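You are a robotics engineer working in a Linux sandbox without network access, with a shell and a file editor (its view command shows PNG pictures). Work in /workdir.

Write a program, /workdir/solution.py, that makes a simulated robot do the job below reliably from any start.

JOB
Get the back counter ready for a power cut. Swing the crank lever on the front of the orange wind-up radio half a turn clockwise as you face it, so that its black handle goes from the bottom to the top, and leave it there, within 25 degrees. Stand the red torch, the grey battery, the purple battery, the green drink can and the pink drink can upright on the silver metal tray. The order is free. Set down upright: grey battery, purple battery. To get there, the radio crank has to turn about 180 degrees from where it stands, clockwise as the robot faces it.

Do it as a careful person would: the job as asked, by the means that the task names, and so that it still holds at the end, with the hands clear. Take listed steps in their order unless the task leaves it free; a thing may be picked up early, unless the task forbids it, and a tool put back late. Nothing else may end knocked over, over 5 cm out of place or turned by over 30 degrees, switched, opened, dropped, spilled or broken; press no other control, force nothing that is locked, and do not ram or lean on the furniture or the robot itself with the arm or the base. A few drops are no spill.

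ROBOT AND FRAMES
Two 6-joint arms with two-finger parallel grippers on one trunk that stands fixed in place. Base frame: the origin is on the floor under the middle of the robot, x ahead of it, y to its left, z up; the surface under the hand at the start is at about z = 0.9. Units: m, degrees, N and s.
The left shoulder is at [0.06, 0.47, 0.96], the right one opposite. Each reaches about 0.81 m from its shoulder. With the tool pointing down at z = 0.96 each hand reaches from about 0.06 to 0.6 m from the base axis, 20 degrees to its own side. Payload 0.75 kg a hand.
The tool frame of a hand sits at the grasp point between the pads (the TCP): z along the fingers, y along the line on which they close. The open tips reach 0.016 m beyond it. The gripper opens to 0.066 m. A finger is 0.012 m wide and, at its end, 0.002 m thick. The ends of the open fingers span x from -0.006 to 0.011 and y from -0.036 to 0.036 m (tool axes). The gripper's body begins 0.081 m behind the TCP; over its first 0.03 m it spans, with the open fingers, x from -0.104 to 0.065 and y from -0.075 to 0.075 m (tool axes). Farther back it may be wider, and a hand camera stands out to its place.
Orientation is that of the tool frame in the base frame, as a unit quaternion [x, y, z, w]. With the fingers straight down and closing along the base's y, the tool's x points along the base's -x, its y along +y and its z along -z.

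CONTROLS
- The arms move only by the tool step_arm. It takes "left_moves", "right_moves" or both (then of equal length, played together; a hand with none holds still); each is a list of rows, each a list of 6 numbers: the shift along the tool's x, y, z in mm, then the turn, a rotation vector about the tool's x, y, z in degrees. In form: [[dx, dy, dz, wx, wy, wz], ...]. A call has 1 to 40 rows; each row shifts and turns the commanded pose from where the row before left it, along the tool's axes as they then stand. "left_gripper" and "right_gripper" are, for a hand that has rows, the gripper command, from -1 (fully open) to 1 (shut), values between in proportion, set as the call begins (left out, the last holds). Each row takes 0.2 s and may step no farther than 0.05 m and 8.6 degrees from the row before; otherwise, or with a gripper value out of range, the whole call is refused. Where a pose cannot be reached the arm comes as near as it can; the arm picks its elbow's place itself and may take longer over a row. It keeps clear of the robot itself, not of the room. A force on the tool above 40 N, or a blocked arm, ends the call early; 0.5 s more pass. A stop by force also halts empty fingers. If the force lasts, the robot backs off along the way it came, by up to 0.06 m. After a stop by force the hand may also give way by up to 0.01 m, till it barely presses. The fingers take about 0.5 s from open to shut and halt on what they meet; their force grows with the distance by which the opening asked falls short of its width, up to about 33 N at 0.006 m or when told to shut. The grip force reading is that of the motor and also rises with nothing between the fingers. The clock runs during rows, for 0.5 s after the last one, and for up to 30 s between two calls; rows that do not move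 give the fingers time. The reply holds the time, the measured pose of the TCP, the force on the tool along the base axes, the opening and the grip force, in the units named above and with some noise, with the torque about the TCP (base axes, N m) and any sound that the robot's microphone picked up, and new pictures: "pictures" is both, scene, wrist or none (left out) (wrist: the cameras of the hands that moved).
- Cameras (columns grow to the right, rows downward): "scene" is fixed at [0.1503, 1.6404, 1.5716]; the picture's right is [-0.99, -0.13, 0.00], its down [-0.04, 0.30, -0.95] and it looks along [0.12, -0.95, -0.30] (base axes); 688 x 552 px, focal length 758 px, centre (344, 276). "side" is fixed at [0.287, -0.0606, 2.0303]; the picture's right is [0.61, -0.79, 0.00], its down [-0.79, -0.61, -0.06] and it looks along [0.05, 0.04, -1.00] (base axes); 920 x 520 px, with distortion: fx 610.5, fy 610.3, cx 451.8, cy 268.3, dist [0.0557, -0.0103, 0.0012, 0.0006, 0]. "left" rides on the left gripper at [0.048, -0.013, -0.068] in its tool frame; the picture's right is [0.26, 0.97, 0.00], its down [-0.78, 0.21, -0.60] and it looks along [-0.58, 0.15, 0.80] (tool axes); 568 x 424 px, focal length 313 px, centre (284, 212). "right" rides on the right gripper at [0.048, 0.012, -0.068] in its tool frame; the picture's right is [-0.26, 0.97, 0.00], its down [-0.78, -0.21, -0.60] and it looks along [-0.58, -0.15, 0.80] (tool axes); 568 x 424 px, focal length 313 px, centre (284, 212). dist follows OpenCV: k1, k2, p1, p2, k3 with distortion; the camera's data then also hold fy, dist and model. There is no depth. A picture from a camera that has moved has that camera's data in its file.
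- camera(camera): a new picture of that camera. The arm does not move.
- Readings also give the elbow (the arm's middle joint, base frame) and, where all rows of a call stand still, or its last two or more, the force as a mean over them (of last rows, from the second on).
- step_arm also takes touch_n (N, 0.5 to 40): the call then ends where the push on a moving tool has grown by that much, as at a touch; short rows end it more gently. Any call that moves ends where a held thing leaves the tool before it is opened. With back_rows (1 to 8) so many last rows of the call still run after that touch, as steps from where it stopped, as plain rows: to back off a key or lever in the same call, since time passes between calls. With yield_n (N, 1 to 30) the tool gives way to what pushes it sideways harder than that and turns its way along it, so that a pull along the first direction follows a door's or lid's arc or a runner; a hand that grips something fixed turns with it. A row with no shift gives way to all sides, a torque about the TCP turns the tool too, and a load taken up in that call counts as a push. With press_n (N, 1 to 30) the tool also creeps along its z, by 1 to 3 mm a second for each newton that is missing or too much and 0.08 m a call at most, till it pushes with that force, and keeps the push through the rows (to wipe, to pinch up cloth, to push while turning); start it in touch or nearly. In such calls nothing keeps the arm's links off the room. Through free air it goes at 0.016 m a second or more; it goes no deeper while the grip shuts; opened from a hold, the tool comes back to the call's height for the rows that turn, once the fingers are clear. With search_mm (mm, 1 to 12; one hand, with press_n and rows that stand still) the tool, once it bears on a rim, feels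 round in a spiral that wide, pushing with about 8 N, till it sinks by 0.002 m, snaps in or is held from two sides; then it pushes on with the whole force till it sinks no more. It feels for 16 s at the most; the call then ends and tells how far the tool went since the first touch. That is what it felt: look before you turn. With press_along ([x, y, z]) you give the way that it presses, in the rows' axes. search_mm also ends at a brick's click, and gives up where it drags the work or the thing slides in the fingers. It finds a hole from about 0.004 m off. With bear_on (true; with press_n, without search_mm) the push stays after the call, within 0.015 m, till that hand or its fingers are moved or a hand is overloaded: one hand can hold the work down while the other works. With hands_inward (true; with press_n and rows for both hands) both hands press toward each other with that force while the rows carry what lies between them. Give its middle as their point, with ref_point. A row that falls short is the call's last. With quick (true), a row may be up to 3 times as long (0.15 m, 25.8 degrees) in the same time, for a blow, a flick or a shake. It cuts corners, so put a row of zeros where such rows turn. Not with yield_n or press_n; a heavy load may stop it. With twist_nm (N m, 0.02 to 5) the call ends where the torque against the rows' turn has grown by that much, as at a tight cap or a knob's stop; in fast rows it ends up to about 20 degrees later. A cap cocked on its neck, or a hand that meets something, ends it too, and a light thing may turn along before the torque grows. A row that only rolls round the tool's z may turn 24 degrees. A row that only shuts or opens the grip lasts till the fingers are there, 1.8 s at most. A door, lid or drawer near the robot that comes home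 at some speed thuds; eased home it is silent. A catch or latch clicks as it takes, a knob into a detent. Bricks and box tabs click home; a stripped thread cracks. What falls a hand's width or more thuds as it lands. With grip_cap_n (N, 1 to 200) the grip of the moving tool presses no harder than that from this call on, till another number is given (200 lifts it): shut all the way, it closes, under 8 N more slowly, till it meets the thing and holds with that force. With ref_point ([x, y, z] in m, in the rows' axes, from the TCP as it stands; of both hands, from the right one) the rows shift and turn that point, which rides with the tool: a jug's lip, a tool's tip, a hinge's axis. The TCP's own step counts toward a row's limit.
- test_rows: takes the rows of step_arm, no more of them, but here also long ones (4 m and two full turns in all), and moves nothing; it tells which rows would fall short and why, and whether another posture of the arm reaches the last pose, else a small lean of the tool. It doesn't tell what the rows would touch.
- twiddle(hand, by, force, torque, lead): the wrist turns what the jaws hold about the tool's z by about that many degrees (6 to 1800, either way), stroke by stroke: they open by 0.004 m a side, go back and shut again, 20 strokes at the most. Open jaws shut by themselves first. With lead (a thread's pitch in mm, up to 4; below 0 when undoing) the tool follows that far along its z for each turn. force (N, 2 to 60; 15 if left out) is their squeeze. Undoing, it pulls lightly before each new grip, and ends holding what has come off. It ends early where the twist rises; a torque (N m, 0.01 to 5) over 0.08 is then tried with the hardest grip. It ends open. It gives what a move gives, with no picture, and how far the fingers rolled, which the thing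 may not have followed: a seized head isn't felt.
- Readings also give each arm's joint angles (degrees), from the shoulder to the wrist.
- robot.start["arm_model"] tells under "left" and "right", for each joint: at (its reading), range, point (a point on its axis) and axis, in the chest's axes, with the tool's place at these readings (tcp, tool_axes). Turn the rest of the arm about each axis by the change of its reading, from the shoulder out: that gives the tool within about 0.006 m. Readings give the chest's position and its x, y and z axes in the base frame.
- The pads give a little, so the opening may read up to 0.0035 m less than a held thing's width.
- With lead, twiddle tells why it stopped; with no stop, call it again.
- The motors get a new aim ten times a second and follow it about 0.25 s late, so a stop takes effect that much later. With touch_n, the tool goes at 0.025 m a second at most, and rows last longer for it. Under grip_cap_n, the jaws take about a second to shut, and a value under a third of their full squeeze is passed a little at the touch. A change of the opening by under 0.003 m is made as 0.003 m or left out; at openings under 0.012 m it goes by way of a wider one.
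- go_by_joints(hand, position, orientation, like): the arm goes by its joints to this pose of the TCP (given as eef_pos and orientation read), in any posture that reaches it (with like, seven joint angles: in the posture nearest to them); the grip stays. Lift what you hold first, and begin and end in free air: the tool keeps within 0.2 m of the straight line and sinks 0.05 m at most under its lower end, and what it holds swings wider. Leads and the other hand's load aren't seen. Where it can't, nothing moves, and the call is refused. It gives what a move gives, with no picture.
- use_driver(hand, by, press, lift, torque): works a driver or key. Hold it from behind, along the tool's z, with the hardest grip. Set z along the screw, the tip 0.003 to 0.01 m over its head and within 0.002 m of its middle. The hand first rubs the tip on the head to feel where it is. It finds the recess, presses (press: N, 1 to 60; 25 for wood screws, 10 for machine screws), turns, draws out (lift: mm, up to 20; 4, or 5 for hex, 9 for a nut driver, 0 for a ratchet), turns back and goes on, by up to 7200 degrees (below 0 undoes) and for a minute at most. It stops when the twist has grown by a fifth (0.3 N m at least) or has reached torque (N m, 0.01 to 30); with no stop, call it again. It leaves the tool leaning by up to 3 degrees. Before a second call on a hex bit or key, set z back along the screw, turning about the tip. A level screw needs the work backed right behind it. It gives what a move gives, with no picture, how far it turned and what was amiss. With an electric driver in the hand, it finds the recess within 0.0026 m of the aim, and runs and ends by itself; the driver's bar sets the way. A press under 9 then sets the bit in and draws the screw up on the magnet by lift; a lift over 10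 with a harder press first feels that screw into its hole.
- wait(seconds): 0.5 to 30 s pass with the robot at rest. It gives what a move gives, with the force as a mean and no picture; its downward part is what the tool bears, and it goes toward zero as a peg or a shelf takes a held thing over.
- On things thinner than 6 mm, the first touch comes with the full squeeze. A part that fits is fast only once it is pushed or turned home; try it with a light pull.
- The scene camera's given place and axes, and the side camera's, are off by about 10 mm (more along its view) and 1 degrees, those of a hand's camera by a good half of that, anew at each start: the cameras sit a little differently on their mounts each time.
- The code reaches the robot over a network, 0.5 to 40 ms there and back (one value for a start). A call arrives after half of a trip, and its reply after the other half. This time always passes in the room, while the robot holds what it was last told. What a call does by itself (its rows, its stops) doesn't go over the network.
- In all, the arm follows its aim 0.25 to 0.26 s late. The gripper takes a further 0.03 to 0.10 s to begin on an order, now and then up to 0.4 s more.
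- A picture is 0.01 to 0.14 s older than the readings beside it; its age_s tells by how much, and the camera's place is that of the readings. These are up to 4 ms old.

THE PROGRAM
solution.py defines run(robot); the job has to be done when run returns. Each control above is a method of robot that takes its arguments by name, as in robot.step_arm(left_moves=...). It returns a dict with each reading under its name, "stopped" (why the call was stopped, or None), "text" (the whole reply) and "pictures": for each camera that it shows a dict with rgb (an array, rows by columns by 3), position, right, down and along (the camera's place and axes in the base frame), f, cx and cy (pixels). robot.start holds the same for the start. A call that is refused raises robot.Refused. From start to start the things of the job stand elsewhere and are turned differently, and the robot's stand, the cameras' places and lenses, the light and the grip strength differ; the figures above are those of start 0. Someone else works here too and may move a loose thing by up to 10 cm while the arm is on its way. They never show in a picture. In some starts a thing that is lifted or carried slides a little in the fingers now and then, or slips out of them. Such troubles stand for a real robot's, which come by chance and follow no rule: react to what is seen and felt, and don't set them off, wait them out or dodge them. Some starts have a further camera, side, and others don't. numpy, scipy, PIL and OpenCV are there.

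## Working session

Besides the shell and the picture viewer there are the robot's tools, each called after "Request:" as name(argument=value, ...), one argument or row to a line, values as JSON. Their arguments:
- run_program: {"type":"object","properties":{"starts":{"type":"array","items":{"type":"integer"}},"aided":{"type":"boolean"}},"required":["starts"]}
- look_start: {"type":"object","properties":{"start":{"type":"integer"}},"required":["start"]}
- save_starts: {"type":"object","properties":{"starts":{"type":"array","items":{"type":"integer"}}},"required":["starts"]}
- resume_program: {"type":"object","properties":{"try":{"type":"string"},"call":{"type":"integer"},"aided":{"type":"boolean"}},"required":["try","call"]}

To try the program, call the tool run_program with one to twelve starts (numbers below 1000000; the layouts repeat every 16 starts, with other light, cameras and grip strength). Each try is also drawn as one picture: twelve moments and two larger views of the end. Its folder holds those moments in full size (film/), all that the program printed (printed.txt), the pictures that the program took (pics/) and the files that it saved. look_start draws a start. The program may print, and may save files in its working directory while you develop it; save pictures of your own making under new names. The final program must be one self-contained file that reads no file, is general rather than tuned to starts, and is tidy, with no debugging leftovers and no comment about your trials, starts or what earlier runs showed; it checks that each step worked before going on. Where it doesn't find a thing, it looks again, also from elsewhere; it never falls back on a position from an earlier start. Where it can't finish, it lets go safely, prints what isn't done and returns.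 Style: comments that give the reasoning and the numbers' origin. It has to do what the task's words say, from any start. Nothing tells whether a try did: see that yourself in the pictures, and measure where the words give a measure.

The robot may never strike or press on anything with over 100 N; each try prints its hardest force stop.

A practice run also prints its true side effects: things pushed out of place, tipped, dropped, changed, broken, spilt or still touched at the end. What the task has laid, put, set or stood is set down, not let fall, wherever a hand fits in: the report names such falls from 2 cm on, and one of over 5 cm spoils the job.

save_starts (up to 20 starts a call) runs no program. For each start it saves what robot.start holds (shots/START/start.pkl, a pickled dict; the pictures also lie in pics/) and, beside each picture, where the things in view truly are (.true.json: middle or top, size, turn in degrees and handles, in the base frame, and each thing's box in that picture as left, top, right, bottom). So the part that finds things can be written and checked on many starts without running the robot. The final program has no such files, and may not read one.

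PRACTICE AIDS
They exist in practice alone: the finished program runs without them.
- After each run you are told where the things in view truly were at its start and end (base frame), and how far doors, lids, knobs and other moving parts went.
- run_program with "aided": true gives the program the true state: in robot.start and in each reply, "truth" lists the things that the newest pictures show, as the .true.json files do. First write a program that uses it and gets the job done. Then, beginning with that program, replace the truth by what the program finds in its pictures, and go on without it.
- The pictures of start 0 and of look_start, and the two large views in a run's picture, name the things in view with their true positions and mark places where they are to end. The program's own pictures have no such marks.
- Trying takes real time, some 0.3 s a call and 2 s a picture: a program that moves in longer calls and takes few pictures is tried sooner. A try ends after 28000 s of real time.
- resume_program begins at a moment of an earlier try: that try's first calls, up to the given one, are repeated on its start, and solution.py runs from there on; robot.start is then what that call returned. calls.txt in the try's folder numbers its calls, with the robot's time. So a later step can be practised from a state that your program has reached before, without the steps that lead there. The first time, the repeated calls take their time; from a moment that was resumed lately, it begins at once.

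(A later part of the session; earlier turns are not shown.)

```bash
cd /workdir && for f in src/[0-4]*.py; do echo "#### $f"; cat $f; done
```

```text
#### src/10_geom.py
from collections import Counter, defaultdict, namedtuple

import cv2
import numpy as np
from scipy.spatial.transform import Rotation

TOP = 0.9                       # height of the counter
UP = np.array([0.0, 0.0, 1.0])
HANDS = ("left", "right")
SHOULDER = {"left": np.array([0.06, 0.47, 0.96]), "right": np.array([0.06, -0.47, 0.96])}
INWARD = {"left": -1, "right": 1}   # sign of the azimuths that point toward the other arm
OPEN = 0.066                    # widest opening of a gripper
UPPER_ARM, FOREARM, WRIST_TO_TCP = 0.3059, 0.3, 0.2     # from robot.start["arm_model"]
RNG = np.random.default_rng(0)


# ---------------------------------------------------------------- geometry

def unit(v):
    return v / (np.linalg.norm(v, axis=-1, keepdims=True) + 1e-12)


def turn(vector):
    """Rotation matrix of a rotation vector in radians."""
    return cv2.Rodrigues(np.asarray(vector, float).reshape(3))[0]


def turn_vector(matrix):
    return Rotation.from_matrix(matrix).as_rotvec()


def tool_axes(poses):
    """Axes of poses given as (x, y, z, azimuth, lean, roll): the fingers lean from straight down
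    toward the azimuth, and with no roll they close along a level line."""
    azimuth, lean, roll = (np.radians(poses[..., k:k + 1]) for k in (3, 4, 5))
    ahead = np.cos(azimuth) * [1, 0, 0] + np.sin(azimuth) * [0, 1, 0]
    left, z = np.cross(UP, ahead), np.sin(lean) * ahead - np.cos(lean) * UP
    x = np.cross(left, z)
    return np.stack([np.cos(roll) * x + np.sin(roll) * left, np.cos(roll) * left - np.sin(roll) * x, z], -1)


def make_poses(points, azimuth, lean, roll=0.0):
    return np.stack(np.broadcast_arrays(*np.moveaxis(points, -1, 0), azimuth, lean, roll), -1).astype(float)


def shifted(poses, shift):
    return poses + np.concatenate([shift, 0 * shift], -1)


def backed(poses, distance):
    return shifted(poses, -distance * tool_axes(poses)[..., 2])


def heading(vector):
    return np.degrees(np.arctan2(vector[..., 1], vector[..., 0]))


def wrapped(degrees):
    return (degrees + 180) % 360 - 180


def at_height(points, z):
    level = np.asarray(points, float)[..., :2]
    return np.concatenate([level, np.full_like(level[..., :1], z)], -1)


def level_distance(a, b):
    return float(np.hypot(a[0] - b[0], a[1] - b[1]))


def elbow_for(hand, wrist):
    """Where the elbow is, and the angles of the shoulder (from upright) and of the elbow."""
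    span = wrist - SHOULDER[hand]
    length = np.linalg.norm(span, axis=-1)
    inner, outer = (np.arccos(np.clip((a ** 2 + length ** 2 - b ** 2) / (2 * a * length), -1, 1))
                    for a, b in ((UPPER_ARM, FOREARM), (FOREARM, UPPER_ARM)))
    pitch = np.arccos(span[..., 2] / length) - inner
    upper = np.sin(pitch)[..., None] * unit(span * [1, 1, 0]) + np.cos(pitch)[..., None] * UP
    return SHOULDER[hand] + UPPER_ARM * upper, np.stack([pitch, inner + outer], -1)


def wrist_joints(hand, tcp, axes):
    """The axes of the three joints that meet in the wrist, as columns."""
    wrist = tcp - WRIST_TO_TCP * axes[:, 2]
    forearm = unit(wrist - elbow_for(hand, wrist)[0])
    return np.array([forearm, unit(np.cross(forearm, axes[:, 2])), axes[:, 2]]).T


def ramp(x, zero, one):
    return np.clip((x - zero) / (one - zero), 0, 1)


def maximise(score, start, spread, rounds, samples=192):
    """Cross-entropy search: (best value, best row) of a function that scores many rows at once."""
    mean, root = np.array(start, float), np.diag(spread)
    best = mean
    for _ in range(rounds):
        rows = mean + RNG.normal(size=(samples, len(mean))) @ root.T
        rows[0] = best
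        values = score(rows)
        elite = rows[np.argsort(-values)[:samples // 8]]
        best, steps, mean = elite[0], elite - mean, elite.mean(0)
        root = np.linalg.cholesky(0.5 * steps.T @ steps / len(steps) + 0.25 * root @ root.T)
    return float(values.max()), best

#### src/20_view.py

# ---------------------------------------------------------------- pictures

DIRECTIONS = 12     # edge directions that are told apart
TILT_NOISE = 0.022  # radians by which the tilt that one picture shows differs from the hand's usual one


def log_colours(rgb, blur):
    """Log brightness, log red/green and log green/blue. The ratios hardly change with the light;
    the 14 keeps the grain of dark pixels out of them."""
    x = np.log(cv2.GaussianBlur(rgb.astype(np.float32), (0, 0), blur) + 14)
    return x.mean(2), x[..., 0] - x[..., 1], x[..., 1] - x[..., 2]


def colour_maps(rgb):
    """How much each pixel is of each colour, 0 to 1. The limits lie between the ratios that the
    paints show: wood (0.3, 0.45), radio (0.63, 0.8), torch (1.25, 0.1), pink can (0.65, 0.15),
    purple cell (0.55, -0.7), bare metal and grey (0.05, 0.05)."""
    light, rg, gb = log_colours(rgb, 1.2)
    lit = ramp(light, 3.6, 4.0)
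    grey = ramp(np.hypot(rg - 0.04, 1.3 * (gb - 0.04)), 0.3, 0.17) * lit
    return {
        "grey": grey,
        "dark grey": grey * ramp(light - np.percentile(light, 80), -0.15, -0.35),
        "red": ramp(rg, 0.7, 0.9) * ramp(gb, 0.65, 0.45),
        "pink": ramp(rg, 0.38, 0.5) * ramp(rg, 1.0, 0.85) * ramp(rg - gb, 0.03, 0.2) * ramp(gb, -0.3, -0.15),
        "green": ramp(0.35 * gb - rg, 0.0, 0.15) * ramp(gb, 0.1, 0.25),
        "purple": ramp(gb, -0.05, -0.3) * ramp(rg, 0.0, 0.15),
        "orange": ramp(rg, 0.42, 0.52) * ramp(gb, 0.52, 0.66),
        "blue": ramp(rg, -0.1, -0.25) * ramp(gb, -0.15, -0.3),
        "black": ramp(light, 4.4, 4.0) * ramp(np.hypot(rg, gb), 0.55, 0.35),
    }


def edge_maps(rgb):
    """One map for each direction, near 1 on the ridge of an edge that runs that way."""
    x = cv2.GaussianBlur(rgb.astype(np.float32), (0, 0), 0.9)
    light = x.mean(2)
    layers = np.dstack([light, 1.5 * cv2.GaussianBlur(np.diff(x, axis=2), (0, 0), 0.9)])
    ambient = 8 * (cv2.GaussianBlur(light, (0, 0), 4)[..., None] + 14)     # 8 is Sobel's gain
    gx = cv2.Sobel(layers, cv2.CV_32F, 1, 0) / ambient
    gy = cv2.Sobel(layers, cv2.CV_32F, 0, 1) / ambient
    xx, yy, xy = (gx * gx).sum(2), (gy * gy).sum(2), (gx * gy).sum(2)
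    energy = xx + yy + 1e-9
    # A slope of 3 % a pixel counts half: more than the wood's grain, less than any outline.
    ridge = (energy / cv2.dilate(energy, np.ones((3, 3), np.uint8))) ** 2 * energy / (energy + 0.03 ** 2)
    angles = np.arange(DIRECTIONS, dtype=np.float32) * np.float32(2 * np.pi / DIRECTIONS)
    return [ridge * np.clip(((xx - yy) * np.cos(a) + 2 * xy * np.sin(a)) / energy, 0, 1) ** 4 for a in angles]


def finger_outlines(width):
    """Corners of each finger as its hand's camera sees it (tool frame): the outer edge, the tip
    and the inner edge. Triangulated from pictures at several openings."""
    corners = np.array([[0.0147, 0.0206, -0.0285], [0.0055, 0.0015, 0.016],
                        [-0.0043, 0.0, 0.016], [-0.0195, 0.004, -0.0285]]) + [0, width / 2, 0]
    return corners, corners * [1, -1, 1]


class Bias:
    """How a hand truly stands against its readings. The TCP itself is read well, but each wrist joint
    is off by a few degrees. That is learnt, by least squares, from how the upright things and the
    square radio appear."""

    def __init__(self, hand):
        self.hand, self.mount = hand, np.zeros(3)       # the camera's shift from its given place
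        self.weights, self.evidence = np.diag(np.radians([2.5, 1.8, 4.0]) ** -2), np.zeros(3)

    def tilt(self, tcp, axes):
        """The rotation vector from the axes as read to the true ones, and how far that may be off."""
        joints, spread = wrist_joints(self.hand, tcp, axes), np.linalg.inv(self.weights)
        return joints @ spread @ self.evidence, np.sqrt(np.trace(joints @ spread @ joints.T) / 3 + TILT_NOISE ** 2)

    def learn(self, view, tilt):
        """Take in the tilt that a view had left; an upright thing tells only its x and y."""
        rows = wrist_joints(self.hand, view.tcp, view.tool)[:len(tilt)]
        self.weights += rows.T @ rows / TILT_NOISE ** 2
        self.evidence += rows.T @ (view.tilt[:len(tilt)] + tilt) / TILT_NOISE ** 2


class View:
    """A picture of a hand's camera, made ready for matching models against it."""

    def __init__(self, picture, pose, width, bias):
        self.picture, self.bias, (self.tcp, self.tool) = picture, bias, pose
        self.rgb, self.focal, self.centre = picture["rgb"], picture["f"], np.array([picture["cx"], picture["cy"]])
        self.colours, self.edges = colour_maps(self.rgb), {}
        self.align()
        free = np.zeros(self.rgb.shape[:2], np.uint8)
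        free[1:-1, 1:-1] = 1
        for corners in finger_outlines(width):
            a, b, c, d = self.project(self.tcp + corners @ (turn(self.tilt) @ self.tool).T)
            cv2.fillPoly(free, [np.int32([b + 6 * (a - b), b, c, c + 6 * (d - c)])], 0)
        self.free = cv2.erode(free, np.ones((7, 7), np.uint8))

    def align(self):
        """Place the camera by what is known of its hand's bias now."""
        self.tilt, self.doubt = self.bias.tilt(self.tcp, self.tool)
        self.axes = turn(self.tilt) @ np.array([self.picture[name] for name in ("right", "down", "along")]).T
        self.eye = self.tcp + turn(self.tilt) @ (self.picture["position"] - self.tcp + self.tool @ self.bias.mount)
        return self

    def project(self, points):
        local = (points - self.eye) @ self.axes
        return local[..., :2] / np.maximum(local[..., 2:], 0.002) * self.focal + self.centre

    def index(self, pixels):
        rows, columns = self.free.shape
        return (np.clip(pixels[..., 1], 0, rows - 1).astype(int),
                np.clip(pixels[..., 0], 0, columns - 1).astype(int))

    def shows(self, point):
        return (abs(self.project(point) - self.centre) < self.centre).all()

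    def edges_at(self, shrink, wide):
        """Edge maps of the picture made 2**shrink times smaller, with narrow or wide ridges."""
        if (shrink, wide) not in self.edges:
            maps = edge_maps(cv2.resize(self.rgb, None, fx=0.5 ** shrink, fy=0.5 ** shrink,
                                        interpolation=cv2.INTER_AREA))
            disc = cv2.getStructuringElement(cv2.MORPH_ELLIPSE, (5, 5))
            self.edges[shrink, False] = np.array([1.4 * cv2.GaussianBlur(m, (0, 0), 0.7) for m in maps])
            # Lettering is edge all over once widened, so half of the neighbourhood's mean is taken off.
            self.edges[shrink, True] = np.array([1.3 * cv2.GaussianBlur(m, (0, 0), 1.5) - 0.65 * cv2.blur(m, (19, 19))
                                                 for m in (cv2.dilate(m, disc) for m in maps)])
        return self.edges[shrink, wide]

    def edge_match(self, points, tangents, weights, shrink, wide):
        """(share of an outline that lies on edges, share of it that is in sight)."""
        pixels = self.project(points)
        along = self.project(points + 0.01 * tangents) - pixels
        weights = weights * np.sqrt(np.hypot(along[..., 0], along[..., 1]))
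        direction = np.round(np.arctan2(along[..., 0], -along[..., 1]) * DIRECTIONS / np.pi).astype(int)
        i, j = self.index(pixels)
        seen = weights * self.free[i, j] / (weights.sum(-1, keepdims=True) + 1e-9)
        found = self.edges_at(shrink, wide)[direction % DIRECTIONS, i >> shrink, j >> shrink]
        return (seen * found).sum(-1), seen.sum(-1)

    def colour_match(self, colour, points, weights=1.0):
        """(share of the points that show a colour, share of them that is in sight)."""
        i, j = self.index(self.project(points))
        weights = np.broadcast_to(weights, i.shape)
        seen = weights * self.free[i, j] / (weights.sum(-1, keepdims=True) + 1e-9)
        return (seen * self.colours[colour][i, j]).sum(-1), seen.sum(-1)


def fit_mount(hand, pictures, pose):
    """How far the camera sits from its given place (tool frame), told by where the black fingers
    show. Several pictures are merged, so that the ground behind the fingers is bright all round."""
    merged = dict(pictures[-1], rgb=np.percentile([p["rgb"] for p in pictures], 75, axis=0))
    view = View(merged, pose, OPEN, Bias(hand))
    dark = (1 / (1 + (merged["rgb"].max(2) / 100) ** 6)).astype(np.float32)
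    points, normals = [], []
    for side, (a, b, c, d) in zip((-1, 1), finger_outlines(OPEN)):
        for start, end, count in ((b + 0.6 * (a - b), b, 20), (b, c, 10), (c, c + 0.8 * (d - c), 20)):
            line = view.tcp + np.linspace(start, end, count) @ view.tool.T
            du, dv = unit(view.project(line[-1]) - view.project(line[0]))
            points += list(line)
            normals += [[side * dv, -side * du]] * count
    points, normals, mount = np.array(points), np.array(normals), np.zeros(3)
    for blur, spread in ((12, 0.006), (4, 0.002), (1.5, 0.0006)):
        soft = cv2.GaussianBlur(dark, (0, 0), blur)

        def contrast(mounts):
            pixels = view.project(points - (mounts @ view.tool.T)[:, None])
            return (soft[view.index(pixels - blur * normals)] - soft[view.index(pixels + blur * normals)]).mean(1)

        quality, mount = maximise(contrast, mount, [spread] * 3, 8)
    return quality, mount

#### src/30_solids.py

# ---------------------------------------------------------------- the things that stand

class Solid:
    """A shape that is round about an axis.

    sides: (radius, height, radius, height) of each stretch of its profile.
    rings: (radius, height, face, weight) of each circle that shows as an edge; face is 1 or -1
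           where it bounds an end face, whose far half shows from that end as well.
    head:  (radius, height) of a wide part that can hide the rest.
    """

    def __init__(self, sides, rings, head=None):
        self.sides, self.head = np.array(sides), head
        self.radius, self.height = self.sides[:, [0, 2]].max(), max(ring[1] for ring in rings)
        samples = []
        for r0, z0, r1, z1 in sides:
            count = max(2, round((z1 - z0) / 0.006))
            samples += [(r0 + (r1 - r0) * t, z0 + (z1 - z0) * t, (r1 - r0) / (z1 - z0), (z1 - z0) / count)
                        for t in (np.arange(count) + 0.5) / count]
        self.profile = np.array(samples).T
        self.rings = np.array([(*ring, a) for ring in rings for a in (np.arange(24) + 0.5) * np.pi / 12]).T

    def frame(self, eye, foot, axis):
        """Axes with z along the shape and x toward the camera, and the camera's x and z in them."""
        level = ((eye - foot) * axis).sum(-1, keepdims=True)
        toward = eye - foot - level * axis
        away = np.linalg.norm(toward, axis=-1, keepdims=True) + 1e-9
        return np.stack([toward / away, np.cross(axis, toward / away), axis], -2), away, level

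    def in_sight(self, local, away, level):
        if self.head is None:
            return 1.0
        x, y, z = np.moveaxis(local, -1, 0)
        t = (self.head[1] - z) / (level - z + 1e-9)
        return ~((t > 0.002) & (t < 1) & (np.hypot(x + (away - x) * t, y * (1 - t)) < self.head[0]))
< truncated lines 313-382 >
...tal - 0.6 * weight * found / np.maximum(seen, 0.3)
    return total


def peaks(rows, values, apart, count):
    """The best rows whose first two columns lie apart from each other."""
    chosen, values = [], values.copy()
    while len(chosen) < count and len(values) and values.max() > 0.3:
        chosen.append(rows[values.argmax()])
        values[np.linalg.norm(rows[:, :2] - chosen[-1][:2], axis=1) < apart] = -1
    return chosen


def lies(axis):
    return axis[2] < 0.7


def middle_of(solid, place, axis):
    """The middle of a thing that stands or lies at a place on the counter."""
    return at_height(place, TOP + (solid.radius if lies(axis) else solid.height / 2))


def place_error(view, point):
    """How far a seen place may be off: the hand's own error, and its tilt's over the distance."""
    return 0.004 + (view.doubt + 0.005) * np.linalg.norm(point - view.tcp)


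class Sighting:
    """Where one picture shows a thing.

    foot, axis:  its pose as it appears from the hand; the fingers go by this.
    place:       the spot under its middle, with what is left of the camera's tilt taken out.
    error:       how far that may be off.
    rise:        how much higher it appears than it would on the counter.
    """

    def __init__(self, view, name, foot, axis, place, expected):
        solid = LOOKS[name][0]
        self.view, self.name, self.foot, self.axis, self.place = view, name, foot, axis, at_height(place, TOP)
        middle = foot + axis * solid.height / 2
        self.range, self.error = np.linalg.norm(middle - view.eye), place_error(view, middle)
        self.rise = middle[2] - middle_of(solid, place, axis)[2]
        points, tangents, weights = solid.outline(view.eye, foot[None], axis[None])
        edges, seen = view.edge_match(points, tangents, weights, shrink_for(view, solid, middle, 110), False)
        self.seen = float(seen[0])
        self.enough = self.seen > (0.33 if expected else 0.6)      # less of it will do where it is known to be
        self.edges = float(edges[0]) / max(self.seen, 0.45 if expected else 0.6)
        self.colour = float(colour_score(view, name, foot[None], axis[None])[0])
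        self.score = self.edges + 0.5 * self.colour
        self.hull = cv2.convexHull(np.float32(np.clip(view.project(points[0]), -2000, 2000)))

    def agrees(self, other):
        """Whether this fits another sighting, or what is believed of the thing."""
        return (lies(self.axis) == lies(other.axis)
                and level_distance(self.place, other.place) < 1.3 * (self.error + other.error))

    def overlap(self, other):
        """The share of this one's patch in the picture that the other's covers."""
        return cv2.intersectConvexConvex(self.hull, other.hull)[0] / (cv2.contourArea(self.hull) + 1e-6)


def shrink_for(view, solid, middle, pixels):
    """How often to halve the picture till the thing is no wider than so many pixels."""
    width = 2 * solid.radius * view.focal / np.linalg.norm(middle - view.eye)
    return int(np.clip(np.ceil(np.log2(width / pixels)), 0, 2))


def fit_thing(view, name, place, axis=UP, trust=None):
    """Fit a thing near a place and an axis. The rows are x and y, a stretch along the line of sight
    and two tilts. For an upright thing these stand for the camera's error; a lying one may point
    anywhere, and it slopes a little where it rests on its head or on the tray's rim."""
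    solid = LOOKS[name][0]
    seed, lying = middle_of(solid, place, axis), lies(axis)
    across, doubts = ([np.cross(UP, axis), UP], [0.5, 0.07]) if lying else (np.eye(3)[:2], view.doubt)

    def poses(rows):
        middle = view.eye + (at_height(rows, seed[2]) - view.eye) * np.exp(rows[:, 2:3])
        axes = unit(axis + rows[:, 3:] @ across)
        level = middle if lying else middle + np.cross(np.cross(axes, UP), middle - view.tcp)
        return middle - axes * solid.height / 2, axes, level

    def score(rows, pixels, wide):
        foot, axes, level = poses(rows)
        edges, seen = view.edge_match(*solid.outline(view.eye, foot, axes), shrink_for(view, solid, seed, pixels), wide)
        odd = ((rows[:, 3:] / doubts) ** 2).sum(1) + ((level[:, 2] - seed[2]) / 0.007) ** 2
        if trust:
            odd += ((level - seed)[:, :2] ** 2).sum(1) / trust ** 2
        return edges + 0.3 * (1 - seen) + 0.3 * colour_score(view, name, foot, axes) - PRIOR * odd

    spread = [solid.radius / 3, solid.radius / 3, 0.04, 0.15 if lying else 0.03, 0.03]
    best, row = -9.0, None
    for _ in range(3):      # labels hold many edges, so one search alone can get stuck
        _, rough = maximise(lambda rows: score(rows, 60, True), [*seed[:2], 0, 0, 0], spread, 6)
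        value, fine = maximise(lambda rows: score(rows, 110, False), rough, [0.001, 0.001, 0.02, 0.02, 0.02], 7, 128)
        if value > best:
            best, row = value, fine
        if best < 0.42:     # not worth another search
            break
    return Sighting(view, name, *(x[0] for x in poses(row[None])), expected=bool(trust))


def standing_seeds(view, name):
    """Places on the counter where the colours suggest the thing."""
    solid, bands = LOOKS[name]
    feet = np.c_[COUNTER_GRID, np.full(len(COUNTER_GRID), TOP)]
    feet = feet[np.linalg.norm(feet - view.eye, axis=1) < 0.8]
    colour = "grey" if solid is CAN else bands[0][0]
    heights = np.array([0.92, 0.96, 1.0] if solid is CAN else [0.25, 0.5, 0.75]) * solid.height
    feet = feet[view.colour_match(colour, feet[:, None] + heights[:, None] * UP)[0] > 0.25]
    if not len(feet):
        return []
    axis = np.tile(UP, (len(feet), 1))
    values = colour_score(view, name, feet, axis)
    feet, axis, values = (x[np.argsort(-values)[:600]] for x in (feet, axis, values))
    shrinks = np.array([shrink_for(view, solid, foot + UP * solid.height / 2, 45) for foot in feet])
    for shrink in set(shrinks):
        k = shrinks == shrink
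        values[k] = 0.5 * values[k] + view.edge_match(*solid.outline(view.eye, feet[k], axis[k]), shrink, True)[0]
    return peaks(feet, values, 1.2 * solid.radius, 3)


def lying_seeds(view, name):
    """Places and axes on the counter where the colours suggest the thing lying down."""
    return []
#### src/40_fixtures.py

# ---------------------------------------------------------------- tray, boxes and radio

# Colour, length, width and height of the tray and of the two boxes that a hand could meet.
BOXES = {"tray": ("grey", 0.39, 0.27, 0.018), "basket": ("red", 0.345, 0.255, 0.065),
         "cash box": ("blue", 0.168, 0.25, 0.085)}


def box_score(views, name, rows, margins):
    """For rows of (x, y, yaw): how much of the box's border shows its colour inside and another
    outside, summed over the views."""
    colour, length, width, height = BOXES[name]
    along, across = np.linspace(-0.43, 0.43, 10) * length, np.linspace(-0.4, 0.4, 7) * width
    border = np.array([(u, s * width / 2, 0, s) for s in (1, -1) for u in along]
                      + [(s * length / 2, v, s, 0) for s in (1, -1) for v in across])
    phase = np.exp(1j * rows[:, 2:3])
    centre = rows[:, :1] + 1j * rows[:, 1:2]
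    edge, outward = centre + phase * (border[:, 0] + 1j * border[:, 1]), phase * (border[:, 2] + 1j * border[:, 3])
    total = np.zeros(len(rows))
    for view in views:
        # The outline runs along the foot of the sides that face the camera and the top of the others.
        facing = ((view.eye[0] + 1j * view.eye[1] - edge) * outward.conj()).real > 0
        z = TOP + height * np.where(facing, name == "tray", 1.0)
        for margin in margins:
            inner, outer = (view.index(view.project(np.stack([p.real, p.imag, z], -1)))
                            for p in (edge - margin * outward, edge + margin * outward))
            shade = view.colours[colour]
            total += (view.free[inner] * view.free[outer] * (shade[inner] - shade[outer])).mean(1) / len(margins)
        core = centre + 0.5 * (edge - centre)
        found, seen = view.colour_match(colour, np.stack([core.real, core.imag, 0 * z + TOP + height / 2], -1))
        total -= 0.5 * (seen - found)
    return total


def fit_box(views, name, near=None):
    """(score, (x, y, yaw)) of a box anywhere on the counter, or close to an earlier pose."""
    if near is None:
        rows = np.mgrid[0.32:0.8:0.025, -0.95:1.0:0.025, 0:np.pi:np.pi / 14].reshape(3, -1).T
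        middles = np.c_[rows[:, :2], np.full(len(rows), TOP + 0.02)][:, None]
        around = np.array([[0.05, 0, 0], [-0.05, 0, 0], [0, 0.05, 0], [0, -0.05, 0]])
        rows = rows[sum(view.colour_match(BOXES[name][0], middles + around)[0] for view in views) > 0.4]
    else:
        rows = near + np.mgrid[-0.12:0.121:0.02, -0.12:0.121:0.02, -0.6:0.61:0.15].reshape(3, -1).T
    if not len(rows):
        return 0.0, None
    values = np.concatenate([box_score(views, name, part, [0.025]) for part in np.array_split(rows, 1 + len(rows) // 3000)])
    margins = [0.005, 0.012, 0.02]
    return max((maximise(lambda rows: box_score(views, name, rows, margins), seed, [0.015, 0.015, 0.1], 8, 128)
                for seed in peaks(rows, values + 1, 0.04, 3)), key=lambda result: result[0])


# The radio is bolted square to the counter. Its parts are given from the crank's pivot on its
# front, as measured in close pictures.
PIVOT_HEIGHT = 0.985
CRANK_RADIUS = 0.05
KNOB_DEPTH = 0.066      # from the front to the middle of the black handle
HUB_FRONT, KNOB_FRONT, LEVER_FRONT, LEVER_HALF = 0.024, 0.074, 0.0226, 0.0092
KNOB = Solid([(0.0104, 0.0, 0.0104, 0.018)], [(0.0104, 0.0, 0, 0.5), (0.0104, 0.018, 1, 1.0)])
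HUB = Solid([(0.0141, 0.0, 0.0141, 0.01)], [(0.0141, 0.01, 1, 1.0)])
PANELS = [(-0.038, 0.0312, 0.0725, 0.0915),     # display: y from and to, z from and to
          (0.0694, 0.1326, 0.0826, 0.094),      # name plate
          (0.08, 0.14, -0.0726, 0.0008)]        # grille
ORANGE_SPOTS = np.array([[0, y, z] for y in (-0.055, -0.03, 0.035, 0.06) for z in (-0.06, -0.03, 0.03, 0.055)]
                        + [[0, y, 0.018] for y in (0.085, 0.125)] + [[0, 0.05, 0.085], [0, -0.052, 0.08]])


def crank_arm(degrees):
    """From the pivot toward the handle; 0 is down, and clockwise as the robot faces it passes +y."""
    angle = np.radians(degrees)
    return np.stack([0 * angle, np.sin(angle), -np.cos(angle)], -1)


def handle_offset(degrees):
    return CRANK_RADIUS * crank_arm(degrees) - [KNOB_DEPTH, 0, 0]


def radio_colours(view, pivot, axes):
    """High where the front is orange, and its panels and what lies beside it aren't."""
    def orange(local):
        found, seen = view.colour_match("orange", pivot[:, None] + np.asarray(local, float) @ axes)
        return found + 0.3 * (1 - seen)

    beyond = [[0.04, y, z] for y in (-0.13, 0.2) for z in (-0.04, 0.04)] + [[0, y, -0.105] for y in (-0.03, 0.1)]
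    total = orange(ORANGE_SPOTS) - 0.5 * orange(beyond) - 0.3 * orange([[-HUB_FRONT, 0, 0]])
    for y0, y1, z0, z1 in PANELS:
        total -= 0.2 * orange([[0, y0 + t * (y1 - y0), (z0 + z1) / 2] for t in (0.15, 0.5, 0.85)])
    return total


def radio_outline(view, pivot, axes, angle):
    """Points, tangents and weights of the panels' borders, the hub, the lever and the handle."""
    corners = np.array([[[0, y0, z0], [0, y1, z0], [0, y1, z1], [0, y0, z1]] for y0, y1, z0, z1 in PANELS])
    lines = np.roll(corners, -1, 1) - corners
    local = (corners + np.linspace(0.1, 0.9, 5)[:, None, None, None] * lines).reshape(-1, 3)
    parts = [(pivot[:, None] + local @ axes, np.tile(lines.reshape(-1, 3) / 5, (5, 1)) @ axes,
              np.full((len(pivot), len(local)), 0.7))]
    out = -axes[:, 0]
    arm, side = ((crank_arm(a)[:, None] @ axes)[:, 0] for a in (angle, angle + 90))
    parts.append(HUB.outline(view.eye, pivot + (HUB_FRONT - HUB.height) * out, out))
    parts.append(KNOB.outline(view.eye, pivot + CRANK_RADIUS * arm + (KNOB_FRONT - KNOB.height) * out, out))
    reach = np.linspace(0.017, 0.037, 6)[:, None]
    for s in (1, -1):
        line = (pivot + LEVER_FRONT * out + s * LEVER_HALF * side)[:, None] + reach * arm[:, None]
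        parts.append((line, 0 * line + 0.004 * arm[:, None], np.ones(line.shape[:2])))
    return [np.concatenate(x, 1) for x in zip(*parts)]


class RadioSighting:
    """The radio in one picture, looked for anywhere or within `trust` of a known pivot.

    place:   its pivot, with the camera's tilt taken out.
    handle:  the black handle as it appears from the hand.
    angle:   the crank's angle against the radio's own panels.
    """

    def __init__(self, view, near=None, trust=0.01):
        seed = near
        if near is None:
            grid = np.mgrid[0.55:0.85:0.012, -0.45:0.45:0.008, -0.032:0.033:0.008].reshape(3, -1).T + PIVOT_HEIGHT * UP
            seed = grid[radio_colours(view, grid, np.eye(3)).argmax()]
        shrink = int(CRANK_RADIUS * view.focal / np.linalg.norm(seed - view.eye) > 50)

        def poses(rows):
            pivot, axes = rows[:, :3], Rotation.from_rotvec(rows[:, 3:6]).as_matrix().transpose(0, 2, 1)
            handle = pivot + (handle_offset(rows[:, 6])[:, None] @ axes)[:, 0]
            return pivot, axes, handle, view.tcp + (axes @ (pivot - view.tcp)[..., None])[..., 0]

        def score(rows, shrink, wide):
            pivot, axes, handle, place = poses(rows)
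            edges, seen = view.edge_match(*radio_outline(view, pivot, axes, rows[:, 6]), shrink, wide)
            black = view.colour_match("black", handle[:, None] + 0.005 * np.r_[np.eye(3), -np.eye(3)])[0]
            odd = (rows[:, 3:6] ** 2).sum(1) / view.doubt ** 2 + ((place[:, 2] - PIVOT_HEIGHT) / 0.01) ** 2
            if near is not None:
                odd += ((place - near)[:, :2] ** 2).sum(1) / trust ** 2
            return edges + 0.3 * (1 - seen) + 0.3 * radio_colours(view, pivot, axes) + 0.15 * black - PRIOR * odd

        # Every eighth of a turn is tried, so the angle doesn't depend on what the hand believes it did.
        results = [(0.0, np.array([*seed, 0, 0, 0, angle])) for angle in range(0, 360, 45)]
        for keep, level, wide, spread in ((8, shrink, True, [0.01, 0.007, 0.007, 0.03, 0.03, 0.03, 15]),
                                          (3, 0, True, [0.004, 0.002, 0.002, 0.02, 0.02, 0.02, 8]),
                                          (3, 0, False, [0.002, 0.001, 0.001, 0.02, 0.02, 0.02, 4])):
            results = sorted((maximise(lambda rows: score(rows, level, wide), row, spread, 9) for _, row in results[:keep]),
                             key=lambda result: -result[0])
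        row = results[0][1]
        pivot, axes, handle, place = poses(row[None])
        edges, seen = view.edge_match(*radio_outline(view, pivot, axes, row[None, 6]), 0, False)
        self.score = float(edges[0]) / max(float(seen[0]), 0.5)
        self.angle = (row[6] + 90) % 360 - 90
        self.handle, self.place = handle[0], at_height(place[0], PIVOT_HEIGHT)
        self.view, self.tilt, self.error = view, -row[3:6], place_error(view, pivot[0])
```

```bash
cd /workdir && sed -n 34,112p src/30_solids.py
```

```text
        x, y, z = np.moveaxis(local, -1, 0)
        t = (self.head[1] - z) / (level - z + 1e-9)
        return ~((t > 0.002) & (t < 1) & (np.hypot(x + (away - x) * t, y * (1 - t)) < self.head[0]))

    def outline(self, eye, foot, axis):
        """Points, tangents and weights of the edges that show, for many poses at once."""
        axes, away, level = self.frame(eye, foot, axis)
        r, z, slope, step = self.profile
        cos = np.clip((r + slope * (level - z)) / away, -1, 1)     # where the line of sight grazes it
        sin, one = np.sqrt(1 - cos * cos), np.ones_like(cos)
        points = [np.stack([r * cos, s * r * sin, z * one], -1) for s in (1, -1)]
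        tangents = [np.stack([slope * cos, s * slope * sin, one], -1) * step[:, None] for s in (1, -1)]
        weights = [sin > 0.2] * 2
        r, z, face, weight, a = self.rings
        each = np.ones_like(away)[..., None]
        points.append(np.stack([r * np.cos(a), r * np.sin(a), z], -1) * each)
        tangents.append(np.stack([-r * np.sin(a), r * np.cos(a), 0 * a], -1) * each * np.pi / 12)
        weights.append(weight * ((np.cos(a) * away > r) | (face * (level - z) > 0)))
        points, tangents, weights = (np.concatenate(x, 1) for x in (points, tangents, weights))
        return foot[:, None] + points @ axes, tangents @ axes, weights * self.in_sight(points, away, level)

    def band(self, eye, foot, axis, low, high):
        """Points on the surface between two heights and points just beside it, each with weights."""
        axes, away, level = self.frame(eye, foot, axis)
        if low == high:     # the top face, which shows from above only
            around = np.arange(8) * np.pi / 4
            for radii in ((0.3, 0.65), (1.25,)):
                local = np.array([[r * self.radius * np.cos(a), r * self.radius * np.sin(a), low]
                                  for r in radii for a in around])
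                yield foot[:, None] + local @ axes, 1.0
            return
        z = np.linspace(low, high, max(2, round((high - low) / 0.015)))
        r = np.interp(z, self.profile[1], self.profile[0])
        graze = np.arccos(np.clip(r / away, 0, 1))
        for grow, shares in ((0.0, (-0.6, -0.3, 0.0, 0.3, 0.6)), (0.005, (-1, 1))):
            local = np.concatenate([np.stack([(r + grow) * np.cos(s * graze), (r + grow) * np.sin(s * graze),
                                              z + 0 * graze], -1) for s in shares], 1)
            yield foot[:, None] + local @ axes, self.in_sight(local, away, level)


# Profiles as measured in close pictures.
CAN = Solid([(0.029, 0.0094, 0.029, 0.1186), (0.029, 0.1186, 0.0263, 0.126)],
            [(0.029, 0.0094, -1, 0.7), (0.029, 0.0175, 0, 1.0), (0.029, 0.1175, 0, 1.0), (0.0263, 0.127, 0, 0.5),
             (0.024, 0.134, 1, 1.3)])
TORCH = Solid([(0.0178, 0.0, 0.0178, 0.014), (0.0167, 0.014, 0.0167, 0.07), (0.0157, 0.07, 0.0157, 0.1043),
               (0.0157, 0.1043, 0.0256, 0.126), (0.0256, 0.126, 0.0256, 0.1385), (0.0265, 0.1385, 0.0265, 0.15)],
              [(0.0178, 0.0, -1, 1.0), (0.0265, 0.1385, 0, 1.0), (0.0265, 0.15, 1, 0.7)], head=(0.0265, 0.1385))
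CELL = Solid([(0.0165, 0.0, 0.0165, 0.0585)], [(0.0165, 0.0, -1, 1.0), (0.0163, 0.0585, 1, 1.0)])

# Each thing's shape, and its colours as (colour, from height, to height, weight). The cans'
# labels are partly cream and mirror the wood, so their own colour weighs more where it shows.
LOOKS = {
    "red torch": (TORCH, [("red", 0.005, 0.132, 0.75), ("black", 0.141, 0.148, 0.25)]),
    "grey battery": (CELL, [("dark grey", 0.006, 0.052, 1.0)]),
    "purple battery": (CELL, [("purple", 0.006, 0.055, 1.0)]),
    "green can": (CAN, [("green", 0.022, 0.114, 0.7), ("pink", 0.022, 0.114, -0.7), ("grey", 0.131, 0.131, 0.7)]),
    "pink can": (CAN, [("pink", 0.022, 0.114, 0.6), ("green", 0.022, 0.114, -0.7), ("grey", 0.131, 0.131, 0.7)]),
}
PRIOR = 0.004           # what a pose one usual error off costs, as a share of the outline
COUNTER_GRID = np.mgrid[0.22:0.8:0.006, -0.9:0.9:0.006].reshape(2, -1).T


def colour_score(view, name, foot, axis):
    """High where a thing in this pose shows its colours and what lies beside it doesn't."""
    solid, bands = LOOKS[name]
    total = 0.0
    for colour, low, high, weight in bands:
        inside, beside = solid.band(view.eye, foot, axis, low, high)
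        found, seen = view.colour_match(colour, *inside)
        total = total + weight * found / np.maximum(seen, 0.6)
        if weight > 0:
            found, seen = view.colour_match(colour, *beside)
            total = total - 0.6 * weight * found / np.maximum(seen, 0.3)
    return total


def peaks(rows, values, apart, count):
    """The best rows whose first two columns lie apart from each other."""
    chosen, values = [], values.copy()
```

```bash
cd /workdir && cat src/50_reach.py src/60_scene.py
```

```text
# ---------------------------------------------------------------- reach and clearance

SAG = 0.008     # how far under its aim a moving hand may well be


def risk(gap):
    """Cost of a gap: 1 at a touch, and falling by e with each usual error of the hand's place."""
    return np.exp(np.minimum(-gap / 0.008, 6))


def arm_shape(hand, poses):
    """Elbow and wrist for tool poses, and how much reach is left (m; a joint's degree counts 2 mm)."""
    x, y, z = np.moveaxis(tool_axes(poses * [1, 1, 1, 1, 1, 0]), -1, 0)
    wrist = poses[..., :3] - WRIST_TO_TCP * z
    span, (elbow, angles) = wrist - SHOULDER[hand], elbow_for(hand, wrist)
    length, forearm, side = np.linalg.norm(span, axis=-1), unit(wrist - elbow), unit(np.cross(UP, span))
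    bend = np.degrees(np.arccos(np.clip((forearm * z).sum(-1), -1, 1)))
    swivel = np.degrees(np.arctan2((z * side).sum(-1), (z * np.cross(side, forearm)).sum(-1)))
    roll = np.degrees(np.arctan2((forearm * y).sum(-1), -(forearm * x).sum(-1))) + poses[..., 5]
    # The wrist also keeps away from being straight, where it would have to flip over.
    degrees = np.min([81 - np.degrees(angles[..., 0]), 126 - bend, bend - 5, 125 - abs(swivel), 175 - abs(roll)], 0)
    # Near a straight elbow, its friction reads as a force that can stop the arm in free air.
    short = UPPER_ARM + FOREARM - 0.002 - length
    spare = np.min([2 * short, 0.6 * short, span[..., 0] - 0.03, length - 0.15, 0.002 * degrees], 0)
    return elbow, wrist, spare


def braced(hand, pose, force, lead=(0, 0)):
    """The (point, axes) to command so that the tool, held at a pose, pushes with a force. The joints
    give way like springs; their N m a radian are fitted to the lag that the readings show. The
    shoulder and the elbow are sent further by their `lead`."""
    point, axes = pose[:3], tool_axes(pose)
    elbow, wrist, _ = arm_shape(hand, pose)
    shoulder, (forearm, hinge, _) = SHOULDER[hand], wrist_joints(hand, point, axes).T
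    side = unit(np.cross(UP, wrist - shoulder))
    for joint, axis, stiffness, extra in ((wrist, hinge, 60, 0), (wrist, forearm, 60, 0), (elbow, side, 250, lead[1]),
                                          (shoulder, side, 190, lead[0]), (shoulder, UP, 210, 0)):
        give = turn(axis * (np.cross(pose[:3] - joint, force) @ axis / stiffness + extra))
        point, axes = joint + give @ (point - joint), give @ axes
    return point, axes


def hand_balls(hand, width):
    """Balls (x, y, z, radius in the tool frame) that cover the fingers, the body and the camera."""
    finger = [(0.002, 0.002, 0.009, 0.006), (0.001, 0.005, -0.005, 0.01), (0, 0.008, -0.022, 0.015),
              (0, 0.015, -0.042, 0.021), (0, 0.02, -0.065, 0.025)]
    body = [(-0.008, 0.055, -0.1, 0.024), (0.016, 0.055, -0.1, 0.022), (0, 0.025, -0.105, 0.03)]
    return np.array([(x, s * (width / 2 + y), z, r) for x, y, z, r in finger for s in (1, -1)]
                    + [(x, s * y, z, r) for x, y, z, r in body for s in (1, -1)]
                    + [(0.053, 0.013 * INWARD[hand], -0.076, 0.016), (0.042, 0.013 * INWARD[hand], -0.1, 0.016),
                       (-0.082, 0, -0.103, 0.03), (-0.065, 0, -0.12, 0.028), (-0.035, 0, -0.13, 0.025),
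                       (0, 0, -0.135, 0.035), (0, 0, -0.165, 0.035), (0, 0, -0.2, 0.035)])


def prism(middle, half=(0, 0), radius=0.0, bottom=0.0, top=TOP, yaw=0.0):
    """An upright obstacle: a rectangle grown by a radius."""
    return (float(middle[0]), float(middle[1]), yaw, *half, radius, bottom, top)


def level_gap(obstacle, x, y):
    """Level distance from places to a prism's outline."""
    middle_x, middle_y, yaw, half_x, half_y, radius = np.float32(obstacle[:6])
    u, v = x - middle_x, y - middle_y
    if half_x or half_y:
        u, v = (np.maximum(abs(u * np.cos(yaw) + v * np.sin(yaw)) - half_x, 0),
                np.maximum(abs(v * np.cos(yaw) - u * np.sin(yaw)) - half_y, 0))
    return np.sqrt(u * u + v * v) - radius


class Sweep:
    """The room that an arm takes at many poses."""

    def __init__(self, hand, poses, balls):
        tcp, axes = poses[..., :3], tool_axes(poses)
        elbow, wrist, self.spare = arm_shape(hand, poses)
        forearm = wrist[..., None, :] + np.linspace(0.15, 1, 7)[:, None] * (elbow - wrist)[..., None, :]
        centres = np.concatenate([tcp[..., None, :] + balls[:, :3] @ np.swapaxes(axes, -1, -2), forearm], -2)
        self.x, self.y, self.z = np.ascontiguousarray(np.moveaxis(centres, -1, 0), np.float32)
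        self.radii = np.float32(np.r_[balls[:, 3], np.full(7, 0.035)])

    def gap(self, obstacle):
        """Least distance to a prism, for each pose."""
        bottom, top = np.float32(obstacle[6:])
        level, over = level_gap(obstacle, self.x, self.y), np.maximum(self.z - top, bottom - self.z)
        outside = np.sqrt(np.maximum(level, 0) ** 2 + np.maximum(over, 0) ** 2)
        return (outside + np.minimum(np.maximum(level, over), 0) - self.radii).min(-1)

    def cost(self, obstacles):
        return risk(self.spare) + sum(risk(self.gap(obstacle)) for obstacle in obstacles)


def to_polar(hand, poses):
    """Poses as (radius, bearing, z, azimuth less bearing, lean, roll) about the arm's shoulder.
    Straight lines in these numbers are what the arm does most easily."""
    span = poses[..., :3] - SHOULDER[hand]
    polar = poses.copy()
    polar[..., 0], polar[..., 1] = np.hypot(span[..., 0], span[..., 1]), heading(span)
    polar[..., 3] -= polar[..., 1]
    return polar


def from_polar(hand, polar):
    poses, bearing = np.array(polar, float), np.radians(np.asarray(polar)[..., 1])
    poses[..., 3] += poses[..., 1]
    poses[..., :2] = SHOULDER[hand][:2] + poses[..., :1] * np.stack([np.cos(bearing), np.sin(bearing)], -1)
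    return poses


def find_route(hand, start, goal, balls, obstacles, edge=None):
    """Poses from start to goal by way of two free corners. For a load, the counter's edge is given:
    it stays behind that and low where it can, so that it comes to no harm if it slips."""
    ends = to_polar(hand, np.array([start, goal]))
    metres = np.array([1, np.radians(ends[:, 0].mean()), 1, 0.002, 0.002, 0.001])

    def routes(rows, count):
        corners = ends[0] + np.array([[0], [0.2], [0.8], [1]]) * (ends[1] - ends[0]) + np.zeros((len(rows), 1, 1))
        corners[:, 1:3, :5] += rows.reshape(-1, 2, 5) / metres[:5]
        corners[..., 2] = np.maximum(corners[..., 2], ends[:, 2].min())
        legs = corners[:, :3, None] + np.linspace(0, 1, count + 1)[1:, None] * np.diff(corners, axis=1)[:, :, None]
        lengths = np.linalg.norm(np.diff(corners, axis=1) * metres, axis=-1)
        return from_polar(hand, legs.reshape(len(rows), -1, 6)), np.repeat(lengths / count, count, 1)

    def score(rows):
        poses, steps = routes(rows, 9)
        cost = Sweep(hand, shifted(poses, -SAG * UP), balls).cost(obstacles)
        if edge is not None:
            cost += 0.4 * ramp(poses[..., 2] - ends[:, 2].max(), 0, 0.04) + 0.5 * ramp(poses[..., 0] - edge, 0.07, 0)
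        return -cost.max(1) - ((cost + 0.02) * steps).sum(1) / 0.05

    spread = np.tile([0.04, 0.04, 0.03, 0.02, 0.01], 2)
    searches = [maximise(score, np.tile([inward, 0, up, 0, 0], 2), spread, 8, 64) for inward, up in ((0, 0), (-0.04, 0.1))]
    row = max([(score(np.zeros((1, 10)))[0] + 0.05, np.zeros(10)), *searches], key=lambda result: result[0])[1]
    return routes(row[None], 9)[0][0]

# ---------------------------------------------------------------- what is known of the counter

class Thing:
    """One of the five things: where it is believed to be, how far that may be off, and its axis
    from the foot to the top."""

    def __init__(self, name, place, error, axis=UP):
        self.name, self.solid, self.place, self.error, self.axis = name, LOOKS[name][0], place, error, axis
        self.lost = False

    def top(self):
        return 2 * middle_of(self.solid, self.place, self.axis)[2] - TOP

    def prism(self):
        half = (self.solid.height / 2 - 0.6 * self.solid.radius, 0) if lies(self.axis) else (0, 0)
        return prism(self.place, half, self.solid.radius + 0.5 * self.error, top=self.top(),
                     yaw=float(np.radians(heading(self.axis))))


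class Scene:
    """What is known of the counter, kept up to date from every picture."""

    def __init__(self):
        self.things, self.boxes = {}, {}
        self.tray = self.pivot = None
        self.pivot_error, self.angle = 0.03, 0.0
        self.failed = defaultdict(list)     # for each step, the grasps that didn't work

    def from_tray(self, local):
        spots = self.tray[0] + 1j * self.tray[1] + np.exp(1j * self.tray[2]) * (local[..., 0] + 1j * local[..., 1])
        return np.stack([spots.real, spots.imag, TOP + 0 * spots.real], -1)

    def to_tray(self, place):
        local = (place[0] - self.tray[0] + 1j * (place[1] - self.tray[1])) * np.exp(-1j * self.tray[2])
        return np.array([local.real, local.imag])

    def edge(self):
        """The counter's front edge; the radio is bolted down 0.435 behind it."""
        return self.pivot[0] - 0.435

    def prisms(self, *left_out):
        return {name: thing.prism() for name, thing in self.things.items() if name not in left_out}

    def fixtures(self, crank=True):
        """Everything but the five things. The counter's height is known better than any seen place,
        so it is given a few millimetres low, which weighs its gap accordingly."""
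        x, y, _ = self.pivot
        found = [prism((x + 0.1, 0), (0.53, 2), top=TOP - 0.006),
                 prism((x + 0.3, 0), (0.1, 2), top=3),                                  # wall
                 prism((x + 0.2, y + 0.7), (0.1, 0.4), bottom=1.15, top=3),             # key cabinet
                 prism((x + 0.044, y + 0.035), (0.044, 0.105), top=1.085),              # radio
                 prism((x + 0.08, y + 0.035), (0.01, 0.105), top=1.22),                 # its aerial
                 prism((x - 0.012, y + 0.11), radius=0.018, bottom=1.02, top=1.05)]     # its power switch
        if crank:
            side = CRANK_RADIUS * crank_arm(self.angle)[1] / 2
            found.append(prism((x - 0.04, y + side), (0.04, 0.012 + abs(side)), top=PIVOT_HEIGHT + 0.062))
        for name, pose in self.boxes.items():
            _, length, width, height = BOXES[name]
            found.append(prism(pose, (length / 2, width / 2), radius=0.015, top=TOP + height, yaw=pose[2]))
        for local, half in (((0.187, 0), (0.008, 0.13)), ((0, 0.127), (0.19, 0.008))):
            found += [prism(self.from_tray(s * np.array(local)), half, top=TOP + 0.016, yaw=self.tray[2]) for s in (1, -1)]
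        return found

    def missing(self, name):
        return name not in self.things or self.things[name].lost

    def on_tray(self, name):
        if self.missing(name) or lies(self.things[name].axis):
            return False
        thing = self.things[name]
        return bool((abs(self.to_tray(thing.place)) < TRAY_FLOOR - thing.solid.radius + 0.008).all())

    def plausible(self, sighting):
        """Clear enough, not a part of the radio, and no farther off than someone may have moved it."""
        x, y, _ = sighting.place - self.pivot
        return (sighting.score > 0.62 and sighting.enough and sighting.range < 0.7
                and not (x > -0.03 and abs(y - 0.035) < 0.15 + x)
                and (self.missing(sighting.name) or level_distance(sighting.place, self.things[sighting.name].place) < 0.15))

    def sightings(self, view):
        """The best reading of one picture: no thing twice, and no two things in one patch of it.
        Only a thing that has gone missing is looked for lying down."""
        rated = []
        for name in LOOKS:
            seeds, thing = [(place, UP) for place in standing_seeds(view, name)], self.things.get(name)
            if thing and view.shows(at_height(thing.place, 0.2 * TOP + 0.8 * thing.top())):
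                rated.append((0.1, fit_thing(view, name, thing.place, thing.axis, thing.error + 0.005)))
            if thing and (thing.lost or lies(thing.axis)):
                seeds += lying_seeds(view, name)
            rated += [(0.0, fit_thing(view, name, *seed)) for seed in seeds]
        kept = []
        for _, sighting in sorted(rated, key=lambda entry: -entry[0] - entry[1].score):
            if self.plausible(sighting) and not any(
                    other.name == sighting.name or sighting.overlap(other) > 0.55
                    or level_distance(other.place, sighting.place) < 0.03 for other in kept):
                kept.append(sighting)
        return kept

    def see_things(self, views):
        """Take in what some pictures show of the five things. Gives the nearest sighting of each."""
        found, nearest = [sighting for view in views for sighting in self.sightings(view)], {}
        for name in LOOKS:
            own = [sighting for sighting in found if sighting.name == name]
            groups = [[b for b in own if b.agrees(a)] for a in own]
            group = max(groups, key=lambda group: sum((s.score - 0.5) / s.error for s in group), default=None)
            if not group:
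                continue
            best = min(group, key=lambda sighting: sighting.error)
            place = np.average([s.place for s in group], 0, [s.error ** -2 for s in group])
            if not self.missing(name) and best.agrees(self.things[name]):
                thing = self.things[name]
                place = np.average([place, thing.place], 0, [best.error ** -2, thing.error ** -2])
                error = min(best.error, thing.error)
            elif max(sighting.score for sighting in group) > 0.72:      # a new place needs more proof
                error = best.error
            else:
                continue
            self.things[name], nearest[name] = Thing(name, place, error, best.axis if lies(best.axis) else UP), best
            for sighting in group:
                if sighting.score > 0.85 and sighting.seen > 0.55 and not lies(sighting.axis):
                    sighting.view.bias.learn(sighting.view, np.cross(sighting.axis, UP)[:2])
        return nearest

    def see_radio(self, view):
        """Take in the radio if the picture shows it clearly."""
        sighting = RadioSighting(view, self.pivot, self.pivot_error + 0.005)
        if sighting.score < 0.42:
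            return None
        if sighting.score > 0.5:
            view.bias.learn(view, sighting.tilt)
        if sighting.error < self.pivot_error + 0.002:
            self.pivot, self.pivot_error = sighting.place, sighting.error
        self.angle = sighting.angle
        return sighting
```

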